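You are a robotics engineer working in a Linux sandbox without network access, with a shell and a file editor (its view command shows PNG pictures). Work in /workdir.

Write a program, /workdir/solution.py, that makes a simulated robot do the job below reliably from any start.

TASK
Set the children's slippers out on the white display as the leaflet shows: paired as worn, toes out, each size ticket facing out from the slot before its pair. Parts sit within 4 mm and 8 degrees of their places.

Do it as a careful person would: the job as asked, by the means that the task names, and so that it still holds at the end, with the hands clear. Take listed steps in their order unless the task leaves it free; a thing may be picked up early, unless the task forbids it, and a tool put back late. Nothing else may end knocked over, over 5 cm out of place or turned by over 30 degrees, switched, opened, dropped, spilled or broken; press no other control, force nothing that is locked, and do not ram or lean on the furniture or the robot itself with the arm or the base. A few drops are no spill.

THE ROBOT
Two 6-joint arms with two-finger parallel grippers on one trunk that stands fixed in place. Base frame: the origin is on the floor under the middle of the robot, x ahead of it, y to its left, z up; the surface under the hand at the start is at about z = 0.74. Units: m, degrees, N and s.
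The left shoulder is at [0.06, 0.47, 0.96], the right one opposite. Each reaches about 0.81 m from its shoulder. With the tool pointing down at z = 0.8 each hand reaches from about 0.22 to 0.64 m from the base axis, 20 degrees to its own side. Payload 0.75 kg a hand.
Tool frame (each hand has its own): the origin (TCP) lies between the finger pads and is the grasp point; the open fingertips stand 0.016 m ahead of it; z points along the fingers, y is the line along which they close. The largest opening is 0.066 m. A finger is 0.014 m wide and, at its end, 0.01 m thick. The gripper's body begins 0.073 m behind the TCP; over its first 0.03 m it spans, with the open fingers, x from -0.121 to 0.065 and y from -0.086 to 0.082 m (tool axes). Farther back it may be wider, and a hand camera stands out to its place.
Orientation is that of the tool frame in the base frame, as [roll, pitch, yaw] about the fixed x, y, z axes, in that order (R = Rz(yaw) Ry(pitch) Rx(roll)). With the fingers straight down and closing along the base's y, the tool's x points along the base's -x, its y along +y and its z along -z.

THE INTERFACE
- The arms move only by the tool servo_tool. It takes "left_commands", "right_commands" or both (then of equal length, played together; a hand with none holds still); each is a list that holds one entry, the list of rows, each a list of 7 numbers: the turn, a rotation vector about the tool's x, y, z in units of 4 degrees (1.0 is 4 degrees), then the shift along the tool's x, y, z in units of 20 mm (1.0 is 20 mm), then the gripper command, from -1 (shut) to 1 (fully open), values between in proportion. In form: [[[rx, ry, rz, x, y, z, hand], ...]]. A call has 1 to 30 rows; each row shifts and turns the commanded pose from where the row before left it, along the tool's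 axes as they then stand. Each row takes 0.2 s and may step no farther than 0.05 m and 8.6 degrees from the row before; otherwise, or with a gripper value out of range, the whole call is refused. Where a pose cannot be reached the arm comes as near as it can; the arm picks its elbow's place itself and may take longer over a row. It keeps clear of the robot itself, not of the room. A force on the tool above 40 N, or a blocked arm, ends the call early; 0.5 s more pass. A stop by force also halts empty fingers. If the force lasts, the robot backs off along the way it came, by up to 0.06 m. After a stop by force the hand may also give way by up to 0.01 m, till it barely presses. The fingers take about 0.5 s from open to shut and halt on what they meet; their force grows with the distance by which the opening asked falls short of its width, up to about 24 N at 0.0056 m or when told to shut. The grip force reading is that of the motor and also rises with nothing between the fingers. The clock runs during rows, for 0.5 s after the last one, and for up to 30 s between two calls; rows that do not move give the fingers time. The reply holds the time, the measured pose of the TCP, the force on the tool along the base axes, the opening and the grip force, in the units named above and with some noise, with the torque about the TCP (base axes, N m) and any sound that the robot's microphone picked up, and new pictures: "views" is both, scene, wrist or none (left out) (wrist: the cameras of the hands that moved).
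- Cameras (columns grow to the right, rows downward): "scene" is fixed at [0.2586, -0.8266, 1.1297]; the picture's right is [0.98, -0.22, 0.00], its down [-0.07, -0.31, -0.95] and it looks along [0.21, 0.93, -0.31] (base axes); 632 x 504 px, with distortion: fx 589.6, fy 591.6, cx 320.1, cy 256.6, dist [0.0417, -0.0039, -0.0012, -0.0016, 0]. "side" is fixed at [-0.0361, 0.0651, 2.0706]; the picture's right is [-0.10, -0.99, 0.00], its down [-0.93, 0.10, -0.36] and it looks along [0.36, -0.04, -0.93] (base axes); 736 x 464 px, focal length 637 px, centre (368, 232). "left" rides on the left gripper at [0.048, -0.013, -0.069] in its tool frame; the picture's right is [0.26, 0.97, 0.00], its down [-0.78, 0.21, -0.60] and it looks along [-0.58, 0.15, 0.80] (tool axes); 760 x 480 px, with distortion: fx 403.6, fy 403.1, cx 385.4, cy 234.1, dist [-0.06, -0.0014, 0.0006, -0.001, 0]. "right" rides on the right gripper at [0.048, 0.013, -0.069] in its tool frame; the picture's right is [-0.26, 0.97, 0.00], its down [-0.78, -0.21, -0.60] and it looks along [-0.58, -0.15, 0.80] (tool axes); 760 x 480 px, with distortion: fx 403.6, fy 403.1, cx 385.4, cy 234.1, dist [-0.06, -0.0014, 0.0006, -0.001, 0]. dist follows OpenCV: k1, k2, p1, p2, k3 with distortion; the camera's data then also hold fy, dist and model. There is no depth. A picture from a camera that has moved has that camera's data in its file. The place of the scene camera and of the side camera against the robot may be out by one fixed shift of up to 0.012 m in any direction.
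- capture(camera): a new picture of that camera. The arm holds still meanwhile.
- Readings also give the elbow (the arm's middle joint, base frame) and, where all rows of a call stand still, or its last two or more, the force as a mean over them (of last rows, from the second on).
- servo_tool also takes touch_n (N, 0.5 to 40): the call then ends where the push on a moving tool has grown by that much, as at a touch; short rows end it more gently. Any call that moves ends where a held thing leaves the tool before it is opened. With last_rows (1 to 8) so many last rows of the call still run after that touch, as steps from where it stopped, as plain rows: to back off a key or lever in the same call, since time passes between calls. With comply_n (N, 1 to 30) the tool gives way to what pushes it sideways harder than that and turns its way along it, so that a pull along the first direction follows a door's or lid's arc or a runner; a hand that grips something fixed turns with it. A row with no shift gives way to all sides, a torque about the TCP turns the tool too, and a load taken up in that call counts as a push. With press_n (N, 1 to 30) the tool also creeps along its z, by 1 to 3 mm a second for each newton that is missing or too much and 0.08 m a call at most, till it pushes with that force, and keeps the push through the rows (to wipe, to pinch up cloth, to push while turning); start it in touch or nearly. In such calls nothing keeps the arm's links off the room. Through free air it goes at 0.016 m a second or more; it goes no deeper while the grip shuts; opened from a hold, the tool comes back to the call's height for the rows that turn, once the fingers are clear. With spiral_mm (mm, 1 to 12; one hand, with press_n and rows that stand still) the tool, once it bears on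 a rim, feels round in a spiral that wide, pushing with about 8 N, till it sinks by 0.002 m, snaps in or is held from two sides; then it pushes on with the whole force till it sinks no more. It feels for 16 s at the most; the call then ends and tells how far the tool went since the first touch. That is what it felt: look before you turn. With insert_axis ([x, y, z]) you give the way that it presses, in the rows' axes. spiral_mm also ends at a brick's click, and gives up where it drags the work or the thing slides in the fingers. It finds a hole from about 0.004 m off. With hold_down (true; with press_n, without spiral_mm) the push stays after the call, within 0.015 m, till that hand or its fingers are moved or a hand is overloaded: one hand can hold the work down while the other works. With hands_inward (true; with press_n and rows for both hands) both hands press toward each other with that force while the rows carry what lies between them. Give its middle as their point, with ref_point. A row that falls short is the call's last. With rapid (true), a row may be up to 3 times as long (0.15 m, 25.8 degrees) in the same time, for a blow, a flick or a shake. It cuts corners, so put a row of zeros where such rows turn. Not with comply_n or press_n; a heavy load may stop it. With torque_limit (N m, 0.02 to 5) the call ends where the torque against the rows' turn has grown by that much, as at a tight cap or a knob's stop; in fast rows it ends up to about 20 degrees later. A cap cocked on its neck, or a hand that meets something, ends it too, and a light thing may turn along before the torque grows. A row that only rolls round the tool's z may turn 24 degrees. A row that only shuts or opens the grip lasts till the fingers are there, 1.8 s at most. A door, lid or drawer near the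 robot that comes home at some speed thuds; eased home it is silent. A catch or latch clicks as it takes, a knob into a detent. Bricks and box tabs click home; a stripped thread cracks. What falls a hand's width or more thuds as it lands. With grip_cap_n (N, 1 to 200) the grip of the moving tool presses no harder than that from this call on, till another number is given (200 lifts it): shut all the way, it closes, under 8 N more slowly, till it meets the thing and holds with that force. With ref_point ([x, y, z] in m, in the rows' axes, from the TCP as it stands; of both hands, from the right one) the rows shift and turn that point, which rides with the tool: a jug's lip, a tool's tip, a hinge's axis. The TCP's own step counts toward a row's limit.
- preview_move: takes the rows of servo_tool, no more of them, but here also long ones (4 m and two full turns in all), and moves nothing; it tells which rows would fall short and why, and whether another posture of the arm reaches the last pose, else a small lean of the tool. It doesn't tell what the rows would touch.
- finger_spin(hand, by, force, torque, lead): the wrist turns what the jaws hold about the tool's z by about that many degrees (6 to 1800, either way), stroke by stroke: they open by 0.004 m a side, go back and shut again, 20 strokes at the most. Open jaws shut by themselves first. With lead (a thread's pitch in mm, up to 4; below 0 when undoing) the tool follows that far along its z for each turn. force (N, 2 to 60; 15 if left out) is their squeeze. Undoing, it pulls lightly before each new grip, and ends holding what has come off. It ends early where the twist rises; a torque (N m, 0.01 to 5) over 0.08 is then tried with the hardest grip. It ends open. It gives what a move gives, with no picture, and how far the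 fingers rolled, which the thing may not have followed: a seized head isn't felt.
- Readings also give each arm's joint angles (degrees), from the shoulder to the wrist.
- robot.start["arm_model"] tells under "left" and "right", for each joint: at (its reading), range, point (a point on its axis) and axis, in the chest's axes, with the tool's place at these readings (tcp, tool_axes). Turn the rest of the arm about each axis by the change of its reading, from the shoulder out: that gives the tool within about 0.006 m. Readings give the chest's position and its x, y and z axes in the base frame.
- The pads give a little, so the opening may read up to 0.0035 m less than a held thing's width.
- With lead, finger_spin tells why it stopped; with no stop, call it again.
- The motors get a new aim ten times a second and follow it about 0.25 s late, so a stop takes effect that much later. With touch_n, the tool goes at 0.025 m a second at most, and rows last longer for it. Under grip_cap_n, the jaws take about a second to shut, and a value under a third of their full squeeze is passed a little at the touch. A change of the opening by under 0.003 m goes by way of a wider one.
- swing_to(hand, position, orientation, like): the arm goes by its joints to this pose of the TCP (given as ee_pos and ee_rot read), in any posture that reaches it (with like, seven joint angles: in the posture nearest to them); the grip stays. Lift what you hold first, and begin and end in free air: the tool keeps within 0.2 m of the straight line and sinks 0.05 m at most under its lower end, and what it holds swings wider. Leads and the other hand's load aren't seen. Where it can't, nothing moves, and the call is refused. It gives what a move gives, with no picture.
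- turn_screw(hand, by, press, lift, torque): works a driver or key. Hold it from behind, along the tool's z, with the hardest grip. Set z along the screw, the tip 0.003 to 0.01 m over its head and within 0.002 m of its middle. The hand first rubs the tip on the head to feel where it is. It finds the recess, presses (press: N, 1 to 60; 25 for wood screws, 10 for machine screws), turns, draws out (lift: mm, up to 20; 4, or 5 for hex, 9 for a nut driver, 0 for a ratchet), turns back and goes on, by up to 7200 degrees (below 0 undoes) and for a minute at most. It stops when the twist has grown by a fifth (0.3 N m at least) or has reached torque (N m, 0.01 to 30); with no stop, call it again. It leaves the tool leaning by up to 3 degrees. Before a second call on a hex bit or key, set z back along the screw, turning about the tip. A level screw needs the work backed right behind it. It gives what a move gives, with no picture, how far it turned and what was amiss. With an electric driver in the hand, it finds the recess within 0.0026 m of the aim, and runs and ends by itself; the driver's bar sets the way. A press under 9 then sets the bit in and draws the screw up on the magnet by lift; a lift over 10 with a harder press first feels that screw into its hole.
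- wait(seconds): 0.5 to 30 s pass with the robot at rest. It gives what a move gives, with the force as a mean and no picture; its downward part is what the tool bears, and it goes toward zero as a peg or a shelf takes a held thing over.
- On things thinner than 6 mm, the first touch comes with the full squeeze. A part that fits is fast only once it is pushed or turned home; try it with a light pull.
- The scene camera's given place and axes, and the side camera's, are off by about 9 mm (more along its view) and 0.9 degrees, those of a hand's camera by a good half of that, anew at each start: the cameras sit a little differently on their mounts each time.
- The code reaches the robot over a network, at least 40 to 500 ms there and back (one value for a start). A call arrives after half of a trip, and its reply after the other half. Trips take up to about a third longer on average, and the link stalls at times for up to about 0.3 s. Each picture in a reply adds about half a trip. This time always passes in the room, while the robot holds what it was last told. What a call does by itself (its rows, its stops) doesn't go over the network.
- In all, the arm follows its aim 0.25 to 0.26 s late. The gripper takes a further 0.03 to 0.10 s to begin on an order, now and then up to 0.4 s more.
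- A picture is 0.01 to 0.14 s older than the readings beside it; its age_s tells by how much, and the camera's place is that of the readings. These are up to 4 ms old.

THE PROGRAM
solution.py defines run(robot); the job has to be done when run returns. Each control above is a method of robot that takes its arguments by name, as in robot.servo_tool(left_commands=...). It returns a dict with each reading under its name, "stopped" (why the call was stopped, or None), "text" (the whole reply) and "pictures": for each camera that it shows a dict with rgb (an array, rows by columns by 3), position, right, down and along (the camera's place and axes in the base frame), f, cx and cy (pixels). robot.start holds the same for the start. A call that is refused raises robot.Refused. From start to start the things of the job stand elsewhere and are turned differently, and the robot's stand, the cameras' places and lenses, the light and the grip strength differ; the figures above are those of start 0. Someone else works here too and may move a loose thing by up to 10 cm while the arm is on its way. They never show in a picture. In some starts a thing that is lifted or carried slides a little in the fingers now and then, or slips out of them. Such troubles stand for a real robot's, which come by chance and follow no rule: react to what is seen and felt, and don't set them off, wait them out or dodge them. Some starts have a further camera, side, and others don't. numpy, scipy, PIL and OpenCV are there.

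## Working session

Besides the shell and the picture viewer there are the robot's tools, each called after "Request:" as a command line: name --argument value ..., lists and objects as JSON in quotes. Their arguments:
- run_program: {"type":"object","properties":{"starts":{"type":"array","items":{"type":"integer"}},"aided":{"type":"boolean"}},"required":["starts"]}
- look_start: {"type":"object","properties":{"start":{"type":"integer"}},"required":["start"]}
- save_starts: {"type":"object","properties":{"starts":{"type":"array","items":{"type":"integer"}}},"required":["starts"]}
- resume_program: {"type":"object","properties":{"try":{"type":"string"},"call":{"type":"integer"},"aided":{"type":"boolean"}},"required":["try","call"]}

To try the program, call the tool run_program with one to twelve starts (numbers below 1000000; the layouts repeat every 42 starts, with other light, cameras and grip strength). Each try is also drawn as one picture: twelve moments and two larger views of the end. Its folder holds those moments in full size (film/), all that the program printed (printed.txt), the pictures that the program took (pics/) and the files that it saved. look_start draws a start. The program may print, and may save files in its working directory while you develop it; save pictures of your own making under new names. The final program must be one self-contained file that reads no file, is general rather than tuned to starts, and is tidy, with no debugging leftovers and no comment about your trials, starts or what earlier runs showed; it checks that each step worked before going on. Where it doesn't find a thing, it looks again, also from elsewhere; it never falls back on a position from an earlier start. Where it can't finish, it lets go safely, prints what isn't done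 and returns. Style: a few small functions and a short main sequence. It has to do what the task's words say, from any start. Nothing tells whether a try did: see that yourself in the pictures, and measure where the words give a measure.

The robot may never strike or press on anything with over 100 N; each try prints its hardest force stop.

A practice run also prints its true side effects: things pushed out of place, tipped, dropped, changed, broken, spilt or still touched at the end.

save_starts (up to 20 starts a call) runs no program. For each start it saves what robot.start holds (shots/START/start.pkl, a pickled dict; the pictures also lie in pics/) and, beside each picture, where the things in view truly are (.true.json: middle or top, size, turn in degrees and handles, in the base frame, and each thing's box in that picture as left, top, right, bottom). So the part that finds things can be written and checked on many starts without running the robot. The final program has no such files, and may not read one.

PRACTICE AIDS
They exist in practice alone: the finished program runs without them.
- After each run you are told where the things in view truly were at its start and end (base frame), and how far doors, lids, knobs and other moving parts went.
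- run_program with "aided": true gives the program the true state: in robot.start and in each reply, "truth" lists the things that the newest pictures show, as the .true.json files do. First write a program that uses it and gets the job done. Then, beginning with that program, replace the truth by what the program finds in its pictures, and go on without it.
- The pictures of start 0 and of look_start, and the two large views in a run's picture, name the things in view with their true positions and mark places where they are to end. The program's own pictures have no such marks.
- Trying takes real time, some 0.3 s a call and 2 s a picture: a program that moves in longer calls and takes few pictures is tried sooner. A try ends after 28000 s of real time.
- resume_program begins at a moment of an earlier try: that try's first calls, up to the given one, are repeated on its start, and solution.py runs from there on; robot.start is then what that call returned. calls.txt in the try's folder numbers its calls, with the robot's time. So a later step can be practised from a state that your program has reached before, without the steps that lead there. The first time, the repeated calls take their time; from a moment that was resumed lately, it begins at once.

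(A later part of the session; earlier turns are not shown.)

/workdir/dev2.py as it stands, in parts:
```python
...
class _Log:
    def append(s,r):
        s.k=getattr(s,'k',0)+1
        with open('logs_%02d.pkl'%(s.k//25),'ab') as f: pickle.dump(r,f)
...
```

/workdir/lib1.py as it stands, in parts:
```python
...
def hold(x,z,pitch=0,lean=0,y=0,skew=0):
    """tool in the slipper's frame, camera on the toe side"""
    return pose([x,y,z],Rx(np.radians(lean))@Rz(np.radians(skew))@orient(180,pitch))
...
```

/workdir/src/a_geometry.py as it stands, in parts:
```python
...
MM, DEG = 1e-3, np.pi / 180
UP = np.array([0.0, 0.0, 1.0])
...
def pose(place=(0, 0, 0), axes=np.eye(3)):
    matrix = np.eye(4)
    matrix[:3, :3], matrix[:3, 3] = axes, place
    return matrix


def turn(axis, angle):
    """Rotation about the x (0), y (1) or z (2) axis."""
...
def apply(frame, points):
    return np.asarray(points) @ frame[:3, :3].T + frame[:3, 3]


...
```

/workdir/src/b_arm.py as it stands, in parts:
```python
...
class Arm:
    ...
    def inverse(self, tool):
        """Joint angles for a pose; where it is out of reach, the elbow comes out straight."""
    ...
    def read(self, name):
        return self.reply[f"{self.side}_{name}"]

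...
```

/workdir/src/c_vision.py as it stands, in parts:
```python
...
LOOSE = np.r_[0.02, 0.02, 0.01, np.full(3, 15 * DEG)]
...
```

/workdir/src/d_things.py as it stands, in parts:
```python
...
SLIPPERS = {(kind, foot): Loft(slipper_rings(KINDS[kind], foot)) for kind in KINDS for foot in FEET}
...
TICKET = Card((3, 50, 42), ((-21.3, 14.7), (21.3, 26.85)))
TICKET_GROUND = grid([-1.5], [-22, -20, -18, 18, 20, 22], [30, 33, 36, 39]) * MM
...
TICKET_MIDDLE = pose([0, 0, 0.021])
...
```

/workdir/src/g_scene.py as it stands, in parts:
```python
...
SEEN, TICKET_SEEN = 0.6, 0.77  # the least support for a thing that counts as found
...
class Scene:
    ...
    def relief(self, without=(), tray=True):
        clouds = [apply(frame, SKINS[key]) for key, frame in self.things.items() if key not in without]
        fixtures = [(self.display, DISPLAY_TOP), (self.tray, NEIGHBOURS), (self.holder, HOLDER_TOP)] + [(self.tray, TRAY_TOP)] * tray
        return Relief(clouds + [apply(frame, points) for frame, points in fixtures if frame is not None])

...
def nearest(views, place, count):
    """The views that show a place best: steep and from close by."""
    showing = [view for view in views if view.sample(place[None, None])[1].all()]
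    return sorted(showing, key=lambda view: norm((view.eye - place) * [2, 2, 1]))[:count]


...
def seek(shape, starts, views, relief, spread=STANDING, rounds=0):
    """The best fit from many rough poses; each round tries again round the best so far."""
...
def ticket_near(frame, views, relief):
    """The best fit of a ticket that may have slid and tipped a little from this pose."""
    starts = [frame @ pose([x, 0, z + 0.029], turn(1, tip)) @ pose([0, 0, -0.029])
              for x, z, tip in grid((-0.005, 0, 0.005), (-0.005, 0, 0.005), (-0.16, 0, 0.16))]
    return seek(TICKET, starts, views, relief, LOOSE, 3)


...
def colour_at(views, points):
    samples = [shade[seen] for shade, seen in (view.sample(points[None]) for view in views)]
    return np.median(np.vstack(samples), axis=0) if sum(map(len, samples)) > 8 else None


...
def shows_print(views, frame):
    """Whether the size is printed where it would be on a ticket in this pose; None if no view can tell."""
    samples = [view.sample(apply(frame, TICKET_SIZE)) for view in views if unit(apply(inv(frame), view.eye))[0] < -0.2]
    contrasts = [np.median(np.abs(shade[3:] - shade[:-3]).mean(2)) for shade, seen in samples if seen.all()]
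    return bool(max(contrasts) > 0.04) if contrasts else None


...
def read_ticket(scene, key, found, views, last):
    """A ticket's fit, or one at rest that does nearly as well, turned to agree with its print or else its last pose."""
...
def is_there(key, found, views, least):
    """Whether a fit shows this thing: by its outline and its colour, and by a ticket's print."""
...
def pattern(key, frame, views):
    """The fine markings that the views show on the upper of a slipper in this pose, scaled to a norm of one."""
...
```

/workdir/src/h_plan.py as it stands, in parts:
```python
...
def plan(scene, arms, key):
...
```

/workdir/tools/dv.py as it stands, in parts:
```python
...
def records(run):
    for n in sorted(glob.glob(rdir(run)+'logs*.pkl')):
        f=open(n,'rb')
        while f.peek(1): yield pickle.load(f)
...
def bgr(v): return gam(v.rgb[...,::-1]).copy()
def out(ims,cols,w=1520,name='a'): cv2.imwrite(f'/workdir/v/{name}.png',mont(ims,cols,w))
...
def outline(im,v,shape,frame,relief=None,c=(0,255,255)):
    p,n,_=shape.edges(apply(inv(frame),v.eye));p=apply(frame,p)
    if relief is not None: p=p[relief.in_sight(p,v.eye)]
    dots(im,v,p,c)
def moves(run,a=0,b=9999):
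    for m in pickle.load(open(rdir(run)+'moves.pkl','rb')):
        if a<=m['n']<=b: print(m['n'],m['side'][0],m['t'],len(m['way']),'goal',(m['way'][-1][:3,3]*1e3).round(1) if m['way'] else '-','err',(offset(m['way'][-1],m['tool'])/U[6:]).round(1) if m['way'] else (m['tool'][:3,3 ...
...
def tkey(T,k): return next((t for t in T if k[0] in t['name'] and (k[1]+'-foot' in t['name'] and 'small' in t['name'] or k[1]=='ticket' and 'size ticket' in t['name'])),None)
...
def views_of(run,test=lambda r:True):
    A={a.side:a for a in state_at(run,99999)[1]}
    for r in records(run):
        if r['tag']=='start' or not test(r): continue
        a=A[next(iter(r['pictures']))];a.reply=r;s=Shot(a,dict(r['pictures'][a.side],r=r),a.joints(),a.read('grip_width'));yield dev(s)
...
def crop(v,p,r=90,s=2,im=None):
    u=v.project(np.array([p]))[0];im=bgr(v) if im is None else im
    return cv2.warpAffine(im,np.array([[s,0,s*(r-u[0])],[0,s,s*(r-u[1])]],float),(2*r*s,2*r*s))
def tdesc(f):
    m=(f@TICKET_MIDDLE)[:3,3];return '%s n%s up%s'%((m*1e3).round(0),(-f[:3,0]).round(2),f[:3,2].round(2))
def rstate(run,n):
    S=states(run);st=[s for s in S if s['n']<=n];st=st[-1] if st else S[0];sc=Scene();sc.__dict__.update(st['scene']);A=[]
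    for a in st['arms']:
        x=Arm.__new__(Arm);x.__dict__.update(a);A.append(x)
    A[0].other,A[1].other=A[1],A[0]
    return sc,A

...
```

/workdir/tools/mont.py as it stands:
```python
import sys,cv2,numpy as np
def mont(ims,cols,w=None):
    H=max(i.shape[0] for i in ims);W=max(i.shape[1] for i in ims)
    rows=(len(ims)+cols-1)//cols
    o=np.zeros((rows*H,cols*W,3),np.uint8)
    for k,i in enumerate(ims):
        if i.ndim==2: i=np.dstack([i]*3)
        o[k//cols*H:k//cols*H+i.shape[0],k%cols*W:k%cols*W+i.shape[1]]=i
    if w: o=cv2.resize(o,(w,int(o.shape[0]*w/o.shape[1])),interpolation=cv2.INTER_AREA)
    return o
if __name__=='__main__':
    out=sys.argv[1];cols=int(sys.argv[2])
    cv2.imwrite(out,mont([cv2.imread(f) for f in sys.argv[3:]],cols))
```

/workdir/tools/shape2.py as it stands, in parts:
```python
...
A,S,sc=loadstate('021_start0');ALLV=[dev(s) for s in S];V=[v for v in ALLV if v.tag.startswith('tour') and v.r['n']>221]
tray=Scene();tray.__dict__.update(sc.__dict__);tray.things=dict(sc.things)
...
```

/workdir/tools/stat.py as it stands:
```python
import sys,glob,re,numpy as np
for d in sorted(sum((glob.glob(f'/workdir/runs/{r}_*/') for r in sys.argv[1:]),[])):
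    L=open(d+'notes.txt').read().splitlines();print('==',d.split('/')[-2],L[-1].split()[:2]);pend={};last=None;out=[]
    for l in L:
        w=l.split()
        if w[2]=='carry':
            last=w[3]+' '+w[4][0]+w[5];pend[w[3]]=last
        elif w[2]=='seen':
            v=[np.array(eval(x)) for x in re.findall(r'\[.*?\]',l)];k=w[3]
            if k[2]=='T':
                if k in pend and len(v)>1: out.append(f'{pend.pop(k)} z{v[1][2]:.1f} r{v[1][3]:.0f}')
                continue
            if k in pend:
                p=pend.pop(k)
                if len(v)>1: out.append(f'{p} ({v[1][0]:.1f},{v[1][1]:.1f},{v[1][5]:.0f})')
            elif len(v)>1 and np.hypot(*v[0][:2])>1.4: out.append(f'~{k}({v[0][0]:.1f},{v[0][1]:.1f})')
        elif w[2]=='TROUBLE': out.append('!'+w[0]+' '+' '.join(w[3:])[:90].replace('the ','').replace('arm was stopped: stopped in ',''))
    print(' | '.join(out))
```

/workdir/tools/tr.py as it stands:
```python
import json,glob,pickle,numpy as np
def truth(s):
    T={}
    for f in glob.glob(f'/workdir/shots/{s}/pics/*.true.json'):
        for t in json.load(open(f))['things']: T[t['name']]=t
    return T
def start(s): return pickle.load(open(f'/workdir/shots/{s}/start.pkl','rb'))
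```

View /workdir/runs/029_start29/film.png

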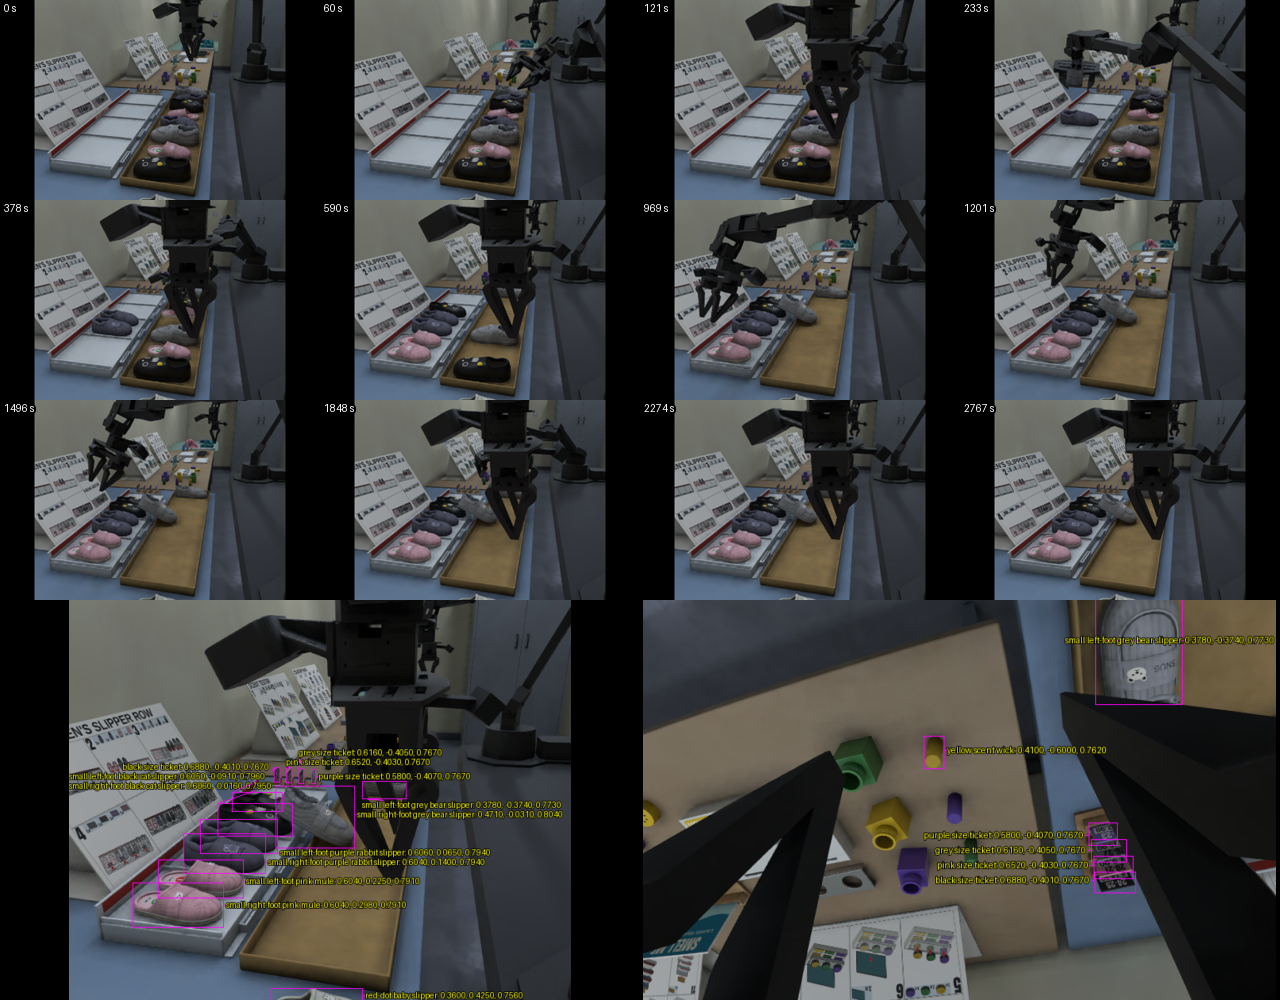

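```bash
cd /workdir; cat > /tmp/u1.py <<'E'
exec(open('/workdir/tools/dv.py').read())
run='029_start29';key=('grey','right')
V=list(views_of(run,lambda r:367<r['n']<440))
print([(v.r['n'],v.tag) for v in V])
t=[tkey(v.r['truth'],key) for v in V if tkey(v.r['truth'],key)][0];print(t)
out([bgr(v) for v in V[:4]+V[-2:]],2,1400,'s29a')
E
python3 /tmp/u1.py
```

```text
[(372, 'look_for'), (375, 'look_for'), (378, 'look_for'), (381, 'look_for'), (384, 'look_for'), (387, 'look_for'), (390, 'look_for'), (393, 'look_for'), (396, 'look_for'), (399, 'look_for'), (402, 'look_for'), (406, 'look_for'), (409, 'look_for'), (412, 'look_for'), (416, 'look_for'), (419, 'look_for'), (422, 'look_for'), (427, 'look_for'), (430, 'look_for'), (433, 'look_for'), (438, 'inspect')]
{'name': 'small right-foot grey bear slipper', 'centre': [0.471, -0.031, 0.804], 'size': [0.07, 0.172, 0.058], 'yaw': -89.0, 'tilt': 24, 'foot_top_z': [0.74, 0.869]}
```

View /workdir/v/s29a.png

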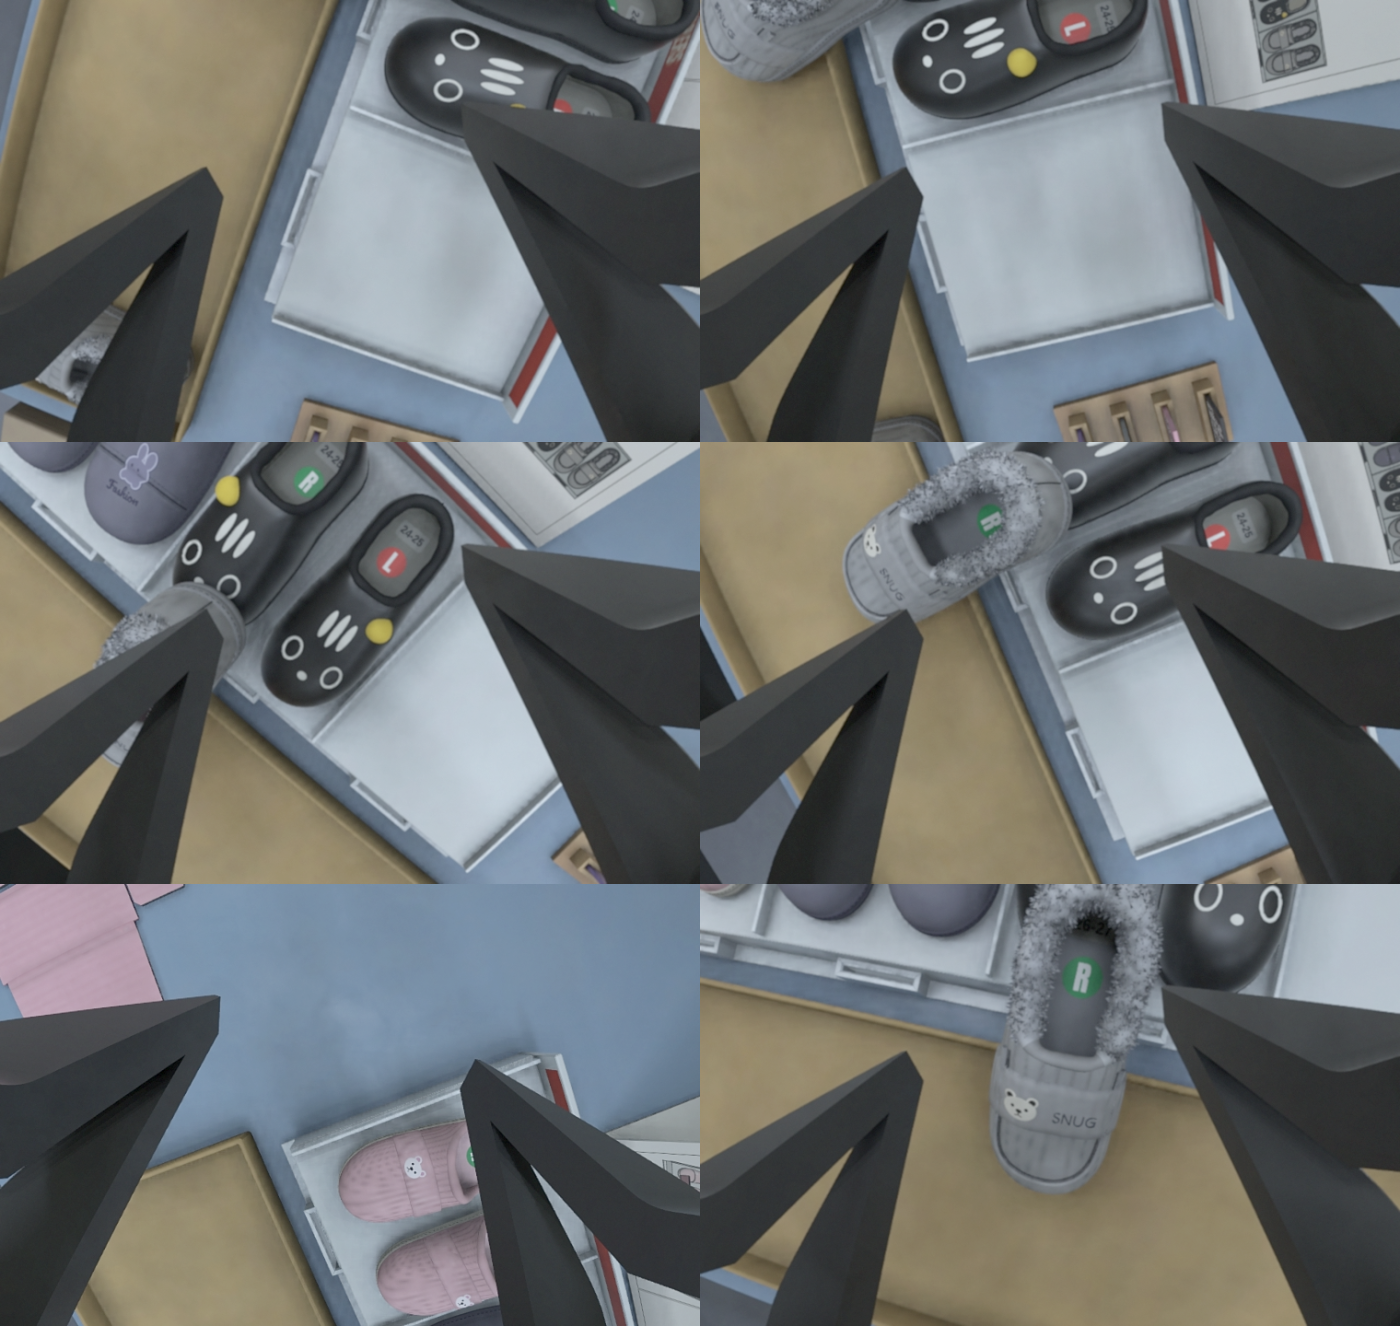

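```bash
cd /workdir; awk '$1>=555 && $1<=600' runs/029_start5/notes.txt | cut -c1-190; echo; awk '$1>=415 && $1<=660' runs/029_start12/notes.txt | cut -c1-190; echo;  awk '$1>=235 && $1<=275' runs/029_start5/notes.txt | cut -c1-190
cat > /tmp/u2.py <<'E'
exec(open('/workdir/tools/dv.py').read())
ims=[]
for run,n0,n1,key in (('029_start5',580,600,('pink','ticket')),('029_start12',448,457,('purple','ticket'))):
    V=list(views_of(run,lambda r:n0<r['n']<n1 and r['tag']=='inspect'));sc,A=rstate(run,V[0].r['n']);f=sc.things[key]
    t=[tkey(v.r['truth'],key) for v in V if tkey(v.r['truth'],key)];print(t[:1],tdesc(f))
    a=ticket_near(f,V,sc.relief([key]));b=read_ticket(sc,key,a,V,f)
    print(a.support,tdesc(a.frame),b.support,tdesc(b.frame),colour_at(V,apply(b.frame,TICKET_GROUND)),shows_print(V,b.frame),is_there(key,b,V,TICKET_SEEN))
    for v in V:
        im=bgr(v);outline(im,v,TICKET,b.frame);ims.append(crop(v,(f@TICKET_MIDDLE)[:3,3],90,2,im))
out(ims,4,1440,'s29b')
E
python3 /tmp/u2.py
```

```text
565 1091   seen piT change [0.1, 1.3, 1.1, 0.2, 0.7, -0.5]
565 1091 carry piT left -35/0 [0.473 0.002 0.744] -> [0.507 0.265 0.743]
576 1117     gauge slip [2.1, 0.1, -0.2, 0.3, -1.5, 0.5] 
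584 1126     gauge slip [-0.1, -0.2, 0.1, -0.6, -0.0, -0.8] mouth [1.0, 0.4, -10.0, -1.2, -0.1, -0.7] 
593 1139 TROUBLE the pink ticket is not where it was
594 1142 look_for piT

419 795   seen puT change [-13.1, -1.2, -1.1, 1.5, 37.5, 0.8]
426 816   seen puT change [-0.4, -0.0, 0.5, -1.1, 0.0, -0.7]
426 816 carry puT left -60/0 [ 0.457 -0.002  0.741] -> [0.482 0.179 0.741]
438 835     gauge slip [-2.7, -0.0, 1.0, 0.1, 6.1, -0.2] 
456 858 TROUBLE the purple ticket is not where it was
456 858 look_for puT
468 874   found [0.459 0.176 0.741] tilt 52
474 895   seen puT change [0.3, 0.2, -0.1, -0.6, -0.5, -0.3]
474 895 carry puT left -45/0 [0.459 0.176 0.741] -> [0.489 0.249 0.74 ]
487 913     gauge slip [-6.8, -0.0, -4.1, 1.1, 39.9, 0.6] 
487 913 TROUBLE the purple ticket has turned too far in the fingers
492 925 look_for puT
504 942   found [0.397 0.25  0.744] tilt 90
510 963   seen puT change [0.4, 0.0, -0.7, 0.0, -0.2, -0.1]
510 963 carry puT left -60/0 [0.397 0.25  0.743] -> [0.4   0.272 0.742]
525 993     gauge slip [0.0, 3.0, 0.7, -0.5, -0.0, 0.2] 
537 1016   seen puT change [2.4, -2.1, 0.4, -0.0, -0.1, -0.2]
537 1016 carry puT left -60/0 [0.401 0.269 0.743] -> [0.487 0.218 0.741]
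550 1038     gauge slip [-0.5, -1.4, -0.1, -1.7, 2.9, 0.8] 
550 1038 TROUBLE the purple ticket has turned too far in the fingers
555 1050 look_for puT
567 1067   found [0.403 0.217 0.744] tilt 90
570 1084   seen puR change [-3.0, 0.3, -0.2, 0.0, -0.0, 0.3] ERR [0.2, 0.3, -0.5, 0.0, -0.0, -0.3] True
576 1098   seen puT change [0.5, 0.1, -0.9, -0.0, -0.2, 0.0]
576 1098 carry puT left -75/180 [0.403 0.217 0.743] -> [0.398 0.021 0.743]
585 1112 TROUBLE the left arm was stopped: stopped in row 12 (left hand): the held thing left the tool; the commanded pose is now the measured one
587 1114 look_for puT
600 1129   found [0.408 0.233 0.743] tilt 90
603 1144   seen puR change [-3.2, 0.7, -0.2, 0.0, -0.0, 0.8] ERR [0.1, 0.4, -0.6, 0.0, -0.0, -0.2] True
609 1156   seen puT change [0.2, -0.0, 0.0, -0.0, -0.1, -0.2]
609 1156 carry puT left -75/0 [0.408 0.233 0.743] -> [0.399 0.271 0.742]
621 1172     gauge slip [-0.2, 0.2, 0.4, 1.2, -0.5, 0.2] 
633 1193   seen puT change [4.8, -1.0, 0.3, -0.0, -0.1, -0.1]
633 1193 carry puT left -60/0 [0.403 0.27  0.743] -> [ 0.486 -0.001  0.741]
644 1212     gauge slip [-0.7, -0.2, 0.0, 0.2, 3.1, 0.7] 
656 1230   seen puT change [1.0, -1.5, -0.2, 0.3, 6.9, 0.4]
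656 1230 carry puT left -35/0 [ 0.485 -0.002  0.741] -> [0.503 0.153 0.742]

235 443   seen piR change [-1.2, 0.3, -0.0, -0.0, 0.0, -0.3] ERR [-1.2, 0.3, -0.0, -0.0, 0.0, -0.3] True
241 450   seen piL change [0.0, 0.1, -0.1, 0.0, 0.0, -0.0] ERR [-1.6, -0.6, -0.2, 0.0, 0.0, -1.3] True
245 466   seen blR change [0.2, -0.2, -0.2, 0.0, -0.0, -0.1]
245 466 carry blR right 42/-12 [ 0.385 -0.17   0.742] -> [ 0.608 -0.013  0.768]
249 475 TROUBLE the fingers met something at the right black slipper
254 490 TROUBLE the right black slipper is not where it was
254 490 look_for blR
266 506   found [ 0.394 -0.112  0.743] tilt 0
269 518   seen blR change [0.4, -0.2, -0.1, 0.0, -0.0, -0.4]
269 518 carry blR right 42/-18 [ 0.394 -0.112  0.743] -> [ 0.608 -0.013  0.768]
[{'name': 'pink size ticket', 'centre': [0.507, 0.262, 0.765], 'size': [0.05, 0.003, 0.042], 'yaw': -90.0, 'tilt': 2, 'foot_top_z': [0.744, 0.786]}] [507. 265. 764.] n[-1.   -0.01  0.  ] up[ 0. -0.  1.]
0.7331345262604789 [509. 265. 764.] n[-1.   -0.02 -0.09] up[-0.09 -0.01  1.  ] 0.7331345262604789 [509. 265. 764.] n[-1.   -0.01 -0.  ] up[-0. -0.  1.] [-0.69 -1.01 -0.95] True False
[{'name': 'purple size ticket', 'centre': [0.477, 0.176, 0.756], 'size': [0.05, 0.003, 0.042], 'yaw': -90.0, 'tilt': 57, 'foot_top_z': [0.744, 0.769]}] [487. 179. 761.] n[-0.99  0.03  0.15] up[ 0.15 -0.    0.99]
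0.5580823660386596 [492. 181. 756.] n[-0.94  0.2   0.28] up[0.31 0.12 0.94] 0.5580823660386596 [492. 181. 756.] n[-0.94  0.2   0.28] up[-0.31 -0.12 -0.94] [-0.4  -0.57 -0.21] True False
```

View /workdir/v/s29b.png

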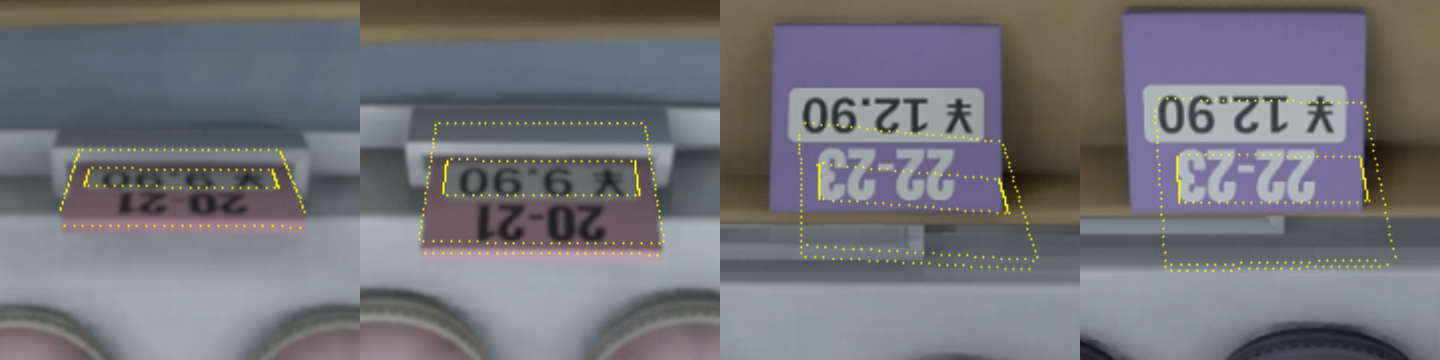

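```bash
cd /workdir; cat > /tmp/u3.py <<'E'
exec(open('/workdir/tools/dv.py').read())
run='029_start29';key=('grey','right')
V=list(views_of(run,lambda r:367<r['n']<440));sc,A=rstate(run,368);print(sc.lost[key][:3,3])
R=sc.relief()
for n in (4,8,20,21):
    near=nearest(V[:n],np.array([.475,-.03,.81]),5)
    s=pose([.485,-.03,.778],turn(2,np.pi)@turn(1,24*DEG))
    t0=time.time();f=seek(SLIPPERS[key],[s],near,R,LOOSE,2);print(n,[v.r['n'] for v in near],round(f.support,2),f.frame[:3,3]*1e3,Rotation.from_matrix(f.frame[:3,:3]).as_euler('ZYX',degrees=True),'pat',[round(float(sc.patterns[key]@pattern(key,f.frame,[v])),2) for v in near],sc.patterns[key]@pattern(key,f.frame,near),time.time()-t0)
ims=[]
for v in near:
    im=bgr(v);outline(im,v,SLIPPERS[key],f.frame);ims.append(crop(v,f.frame[:3,3]+.03*UP,170,1,im))
def pim(p): return cv2.resize(np.clip(128+p.reshape(-1,41,3)[...,::-1]*4000,0,255).astype(np.uint8),(205,340),interpolation=0)
ims.append(np.hstack([pim(sc.patterns[key])[:,:170],pim(pattern(key,f.frame,near))[:,:170]]))
out(ims,3,1020,'s29c')
E
python3 /tmp/u3.py; python3 - <<'E'
exec(open('/workdir/tools/dv.py').read())
moves('029_start29',365,368)
E
```

```text
[ 0.57 -0.12  0.88]
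4 [381] 0.73 [485.83 -27.09 779.73] [178.65  26.31  -8.82] pat [0.19] 0.1867628 0.19796442985534668
8 [393, 381] 0.75 [485.71 -26.52 779.95] [179.53  26.03  -9.39] pat [0.45, 0.16] 0.36212224 0.4323704242706299
20 [393, 381, 422, 402] 0.76 [485.59 -27.34 780.81] [179.46  26.01  -7.71] pat [0.61, 0.34, 0.25, 0.47] 0.5290551 1.0560293197631836
21 [438, 393, 381, 422, 402] 0.73 [485.53 -28.   780.54] [179.23  25.85  -6.47] pat [0.64, 0.69, 0.39, 0.25, 0.51] 0.63328975 1.264352560043335
365 r 840.9 1 goal [388.4  38.4 793.1] err [-1.1 -0.5 -2.2 -0.3  0.  -0.1] lead [-0.3  0.3 -0.5  0.   0.2 -0.2] F [-7.6, -10.8, 1.4] 0.0658 
366 r 842.3 0 goal - err [387.8  38.9 791.2] lead [-0.3  0.3 -0.5  0.   0.2 -0.2] F [-1.4, -1.0, 1.4] 0.0597 
367 r 846.0 19 goal [ 614.7 -174.1  862.9] err [-40.3  53.1  58.4  -0.1   0.5   1.1] lead [0. 0. 0. 0. 0. 0.] F [4.6, 4.6, 2.1] 0.0241 stopped in row 15 (right hand): the held thing left the tool
368 r 847.2 0 goal - err [ 574.4 -123.1  920.2] lead [0. 0. 0. 0. 0. 0.] F [-11.6, -7.7, -1.8] 0.0 
```

View /workdir/v/s29c.png

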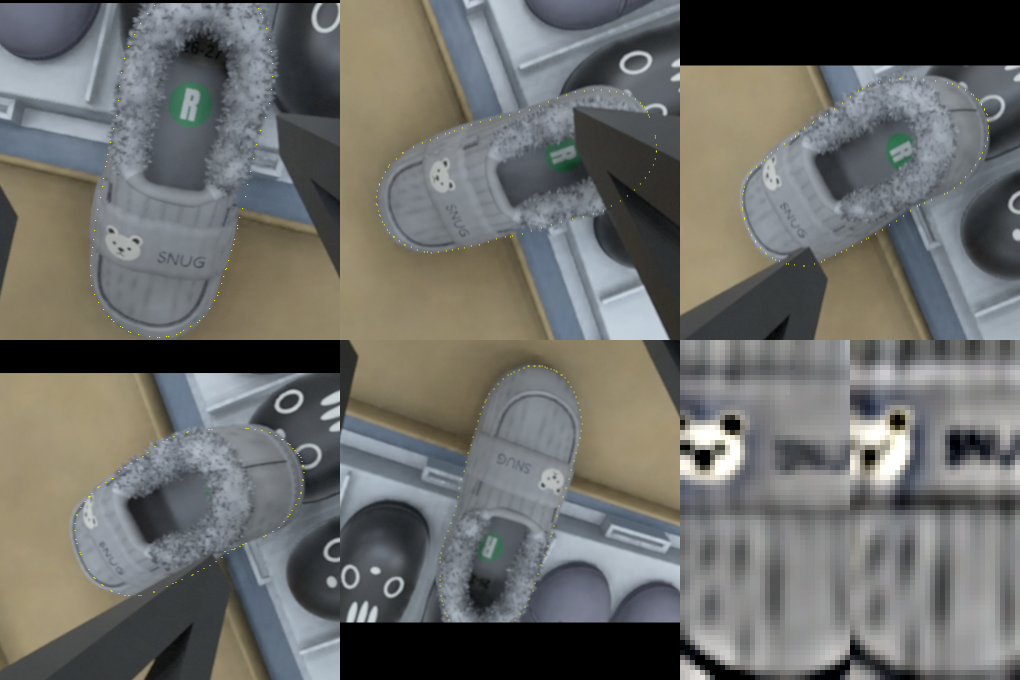

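```bash
cd /workdir; awk '$1>=385 && $1<=420' runs/029_start12/notes.txt | cut -c1-190; cat > /tmp/u4.py <<'E'
exec(open('/workdir/tools/dv.py').read())
run='029_start12';key=('purple','ticket')
moves(run,400,413)
for r in records(run):
    if r.get('truth') and 385<r.get('n',0)<660:
        t=tkey(r['truth'],key);y=[x for x in r['truth'] if 'tray' in x['name']]
        if t and r['tag']!='look_for': print(r['n'],r['tag'][:5],t['centre'],t['yaw'],t.get('tilt'),y and y[0]['centre'],(rstate(run,r['n'])[0].tray[:3,3]*1e3).round(1))
sc,A=rstate(run,390)
print(apply(sc.tray,[.0935,0,0]),sc.display[:3,3])
E
python3 /tmp/u4.py | cut -c1-200
```

```text
386 733   seen grL change [-0.2, 0.5, 0.2, 0.0, 0.0, 0.9] ERR [-0.2, 0.5, 0.2, 0.0, 0.0, 0.9] True
393 748   seen puT change [1.1, 0.1, -1.2, -0.0, -0.0, 0.2]
393 748 carry puT right -35/0 [ 0.599 -0.317  0.745] -> [ 0.478 -0.001  0.741]
404 767     gauge slip [-0.9, 0.4, 1.6, 0.2, -1.8, 0.0] 
419 795   seen puT change [-13.1, -1.2, -1.1, 1.5, 37.5, 0.8]
400 r 758.7 2 goal [ 595.4 -314.6  812.3] err [-1.5 -1.2 -5.2 -0.3  0.8  0.4] lead [-0.2 -0.   0.3 -0.7 -0.4  0.3] F [1.7, 0.9, -4.6] 0.0493 
401 r 761.9 12 goal [ 431.4 -311.8  844.9] err [ 1.1  1.9 -0.1  0.1  0.2 -0.3] lead [0. 0. 0. 0. 0. 0.] F [5.4, 3.7, -2.6] 0.0493 
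402 r 765.7 16 goal [440.3   0.2 843.9] err [-1.3  3.   0.5  0.1  0.5  0.1] lead [0. 0. 0. 0. 0. 0.] F [-5.1, -10.1, 0.9] 0.0493 
403 r 766.9 3 goal [475.8  -1.1 832.8] err [ 1.   0.4 -1.9 -0.2  0.2  0.1] lead [0. 0. 0. 0. 0. 0.] F [-6.7, -9.8, 1.0] 0.0493 
405 r 770.2 2 goal [470.9  -0.9 811.8] err [ 2.3  3.2  2.   0.5 -0.2  0.2] lead [0. 0. 0. 0. 0. 0.] F [0.7, 1.6, 2.4] 0.0493 
406 r 771.3 2 goal [473.6  -0.9 798. ] err [-0.4  2.2  2.1  0.4  0.2  0.2] lead [ 0.  -0.3  0.9 -0.2 -0.1  0.3] F [0.7, 0.1, 2.2] 0.0493 
407 r 772.1 1 goal [475.2  -0.9 790.2] err [-1.8 -1.3 -1.9 -0.4  0.2 -0.2] lead [ 0.  -0.3  1.2 -0.5 -0.2  0.6] F [-6.8, -8.9, 1.5] 0.0493 
408 r 772.9 1 goal [475.2  -0.9 790.2] err [ 0.1 -2.9 -2.3 -0.5  0.1 -0.4] lead [-0.1 -0.3  1.2 -0.6 -0.2  0.6] F [-6.3, -10.1, 2.4] 0.0493 
409 r 773.7 1 goal [475.2  -0.9 787.4] err [ 0.6 -2.2 -0.2 -0.3 -0.  -0.3] lead [-0.1 -0.3  1.2 -0.6 -0.2  0.6] F [-4.8, -7.7, 4.2] 0.0493 
410 r 775.1 0 goal - err [476.5  -2.  786.7] lead [-0.1 -0.3  1.2 -0.6 -0.2  0.6] F [0.1, 0.0, 1.4] 0.0657 
411 r 776.6 5 goal [475.2  -0.4 842.4] err [-0.3 -4.2 -5.4 -0.6  0.5 -0.3] lead [-0.1 -0.3  1.2 -0.6 -0.2  0.6] F [1.6, 1.6, -5.0] 0.0657 
412 r 782.0 23 goal [ 280. -540. 1030.] err [ 2.4  1.3  0.2 -0.2 -0.   0.2] lead [0. 0. 0. 0. 0. 0.] F [4.4, -1.3, 0.6] 0.0657 
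386 inspe [0.603, -0.315, 0.767] -118.0 0 [] [389.3   1.2 737.7]
389 inspe [0.603, -0.315, 0.767] -118.0 0 [] [389.3   1.2 737.7]
393 inspe [0.603, -0.315, 0.767] -118.0 0 [] [389.3   1.2 737.7]
404 gauge [0.479, -0.001, 0.809] -91.0 9 [0.392, 0.001, 0.753] [389.3   1.2 737.7]
416 inspe [0.474, -0.002, 0.758] -91.0 49 [0.392, 0.001, 0.753] [389.6   1.2 737.7]
419 inspe [0.474, -0.002, 0.758] -91.0 49 [0.392, 0.001, 0.753] [389.1   1.2 737.7]
422 inspe [0.474, -0.002, 0.758] -91.0 49 [0.392, 0.001, 0.753] [389.1   1.2 737.7]
426 inspe [0.474, -0.002, 0.758] -91.0 49 [0.392, 0.001, 0.753] [389.1   1.2 737.7]
438 gauge [0.482, 0.178, 0.808] -90.0 12 [0.392, 0.001, 0.753] [389.1   1.2 737.7]
453 inspe [0.477, 0.176, 0.756] -90.0 57 [0.402, -0.001, 0.753] [390.    1.2 737.7]
456 inspe [0.477, 0.176, 0.756] -90.0 57 [0.402, -0.001, 0.753] [395.5   1.  737.6]
471 inspe [0.477, 0.176, 0.756] -90.0 57 [0.402, -0.001, 0.753] [395.5   1.  737.6]
474 inspe [0.477, 0.176, 0.756] -90.0 57 [0.402, -0.001, 0.753] [395.5   1.  737.6]
487 gauge [0.496, 0.248, 0.799] -90.0 47 [0.402, -0.006, 0.753] [395.5   1.  737.6]
507 inspe [0.42, 0.25, 0.745] -90.0 90 [0.402, -0.006, 0.753] [395.4   1.1 737.7]
510 inspe [0.42, 0.25, 0.745] -90.0 90 [0.402, -0.006, 0.753] [395.4   1.1 737.7]
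525 gauge [0.396, 0.254, 0.787] 179.0 89 [0.402, -0.008, 0.753] [395.4   1.1 737.7]
534 inspe [0.402, 0.249, 0.745] 179.0 90 [0.402, -0.008, 0.753] [393.9   0.  737.7]
537 inspe [0.402, 0.249, 0.745] 179.0 90 [0.402, -0.008, 0.753] [393.9   0.  737.7]
550 gauge [0.488, 0.217, 0.807] -91.0 9 [0.402, -0.008, 0.753] [393.9   0.  737.7]
570 inspe [0.426, 0.217, 0.745] -90.0 90 [0.402, -0.008, 0.753] [397.5  -0.  737.7]
573 inspe [0.426, 0.217, 0.745] -90.0 90 [0.402, -0.008, 0.753] [397.5  -0.  737.7]
576 inspe [0.426, 0.217, 0.745] -90.0 90 [0.402, -0.008, 0.753] [397.5  -0.  737.7]
603 inspe [0.428, 0.223, 0.745] -119.0 90 [0.402, -0.011, 0.753] [398.6  -0.  737.7]
606 inspe [0.428, 0.223, 0.745] -119.0 90 [0.402, -0.011, 0.753] [398.6  -0.  737.7]
609 inspe [0.428, 0.223, 0.745] -119.0 90 [0.402, -0.011, 0.753] [398.6  -0.  737.7]
621 gauge [0.397, 0.251, 0.787] -180.0 90 [0.402, -0.013, 0.753] [398.6  -0.  737.7]
630 inspe [0.405, 0.25, 0.745] 180.0 90 [0.402, -0.012, 0.753] [397.4   0.  737.7]
633 inspe [0.405, 0.25, 0.745] 180.0 90 [0.402, -0.012, 0.753] [397.4   0.  737.7]
644 gauge [0.486, 0.003, 0.807] -90.0 9 [0.402, -0.013, 0.753] [397.4   0.  737.7]
653 inspe [0.494, -0.002, 0.764] -90.0 16 [0.402, -0.013, 0.753] [397.1   0.1 737.7]
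656 inspe [0.494, -0.002, 0.764] -90.0 16 [0.402, -0.013, 0.753] [397.1   0.1 737.7]
[ 0.48 -0.    0.74] [0.51 0.07 0.74]
```

```bash
cd /workdir; cat > /tmp/u5.py <<'E'
import glob,re
for d in sorted(glob.glob('/workdir/runs/02[589]_*/')):
    L=open(d+'notes.txt').read().splitlines();o=[]
    for i,l in enumerate(L):
        w=l.split()
        if w[2]=='carry' and w[3][2]=='T' and w[4]=='right' and i+2<len(L) and 'mouth' not in L[i+2] and 'seen '+w[3] in L[i+2]:
            v=eval(re.findall(r'\[.*?\]',L[i+2])[0]);o.append('%s:%.1f,%.1f,%.0f'%(w[5][1:3],v[0],v[2],8+v[4]))
    print(d[-12:],o)
exec(open('/workdir/tools/dv.py').read())
run='029_start12';key=('purple','ticket')
sc,A=rstate(run,537);c,legs=plan(sc,A,key)
for l in legs: print(l.arm.side,(l.arm.inverse(l.place@l.hold.frame)-l.arm.errors[:6])/DEG,tdesc(l.place))
E
python3 /tmp/u5.py | cut -c1-200
```

```text
025_start11/ ['30:0.1,0.2,9', '30:0.4,0.1,9']
025_start15/ ['30:0.7,0.8,11']
025_start27/ ['40:1.1,2.1,9', '40:1.4,1.7,8']
025_start36/ ['45:1.1,-0.1,9', '45:1.5,0.0,8']
025_start40/ ['40:-1.8,0.8,17', '45:1.4,0.6,8']
/025_start7/ ['45:0.0,1.9,10', '50:0.8,1.3,10', '45:1.2,1.6,9']
/028_start1/ ['35:0.7,-0.0,10', '35:-0.3,0.2,9']
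028_start18/ ['35:-0.4,0.5,9', '35:0.9,0.0,8']
028_start21/ ['45:0.8,0.5,9', '50:1.7,0.9,8', '45:1.4,0.7,9']
028_start23/ ['30:1.3,1.3,9']
028_start24/ ['30:2.1,1.6,6', '30:1.3,1.4,8']
/028_start6/ ['25:1.3,-1.2,9']
029_start12/ ['35:-13.1,-1.1,46', '35:0.9,-0.4,8']
029_start29/ []
029_start36/ ['45:1.4,-1.1,9', '45:1.5,-0.2,8']
029_start41/ ['30:-0.3,1.1,9', '30:1.0,1.1,8', '30:0.7,0.2,9']
/029_start5/ ['30:1.6,0.5,8', '30:0.1,1.1,9']
/029_start6/ ['25:1.3,-0.6,8']
left [ -43.74   34.72  117.25  113.57   35.05 -148.17] [490. 218. 761.] n[-0.99  0.02  0.15] up[0.15 0.   0.99]
left [-41.59  39.86  86.92  28.1   36.75 -62.15] [503. 153. 763.] n[-1.  0.  0.] up[0. 0. 1.]
```

```bash
cd /workdir; python3 tools/stat.py 025 028 029 > /tmp/st.txt; cat > /tmp/u6.py <<'E'
import re,numpy as np
np.set_printoptions(precision=3,suppress=True)
R=re.findall(r'(\w\w)([LR]) ([lr])(-?\d+)/(-?\d+) \((-?[\d.]+),(-?[\d.]+),(-?\d+)\)',open('/tmp/st.txt').read())
R=[r for r in R if abs(float(r[5]))<5 and abs(float(r[6]))<5];print(len(R))
for kind in ('pi','pu','bl','gr',''):
    D=np.array([[1,int(r[3])/30,int(r[4])/12,1 if r[1]=='R' else -1,float(r[5]),float(r[6])] for r in R if r[0].startswith(kind)])
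    for j,nm,cols in((4,'x',[0,1]),(5,'y',[0,2,3])):
        A=D[:,cols];c=np.linalg.lstsq(A,D[:,j],rcond=None)[0];print(kind,nm,len(D),c,'rms %.2f -> %.2f'%(np.sqrt((D[:,j]**2).mean()),(D[:,j]-A@c).std()),end=' | ')
    print()
E
python3 /tmp/u6.py
```

```text
173
pi x 36 [-0.48  -0.193] rms 1.04 -> 0.90 | pi y 36 [-0.227 -0.414  0.139] rms 0.56 -> 0.47 | 
pu x 44 [ 0.523 -0.17 ] rms 0.93 -> 0.85 | pu y 44 [-0.271 -1.133  0.111] rms 1.11 -> 0.73 | 
bl x 48 [-1.32   1.518] rms 1.34 -> 1.11 | bl y 48 [-0.179 -1.163 -0.022] rms 1.41 -> 0.71 | 
gr x 45 [-0.41   0.849] rms 1.20 -> 1.12 | gr y 45 [ 0.022 -0.104 -0.042] rms 0.77 -> 0.77 | 
 x 173 [-0.489  0.838] rms 1.15 -> 1.05 |  y 173 [-0.24  -1.01   0.081] rms 1.04 -> 0.74 | 
```

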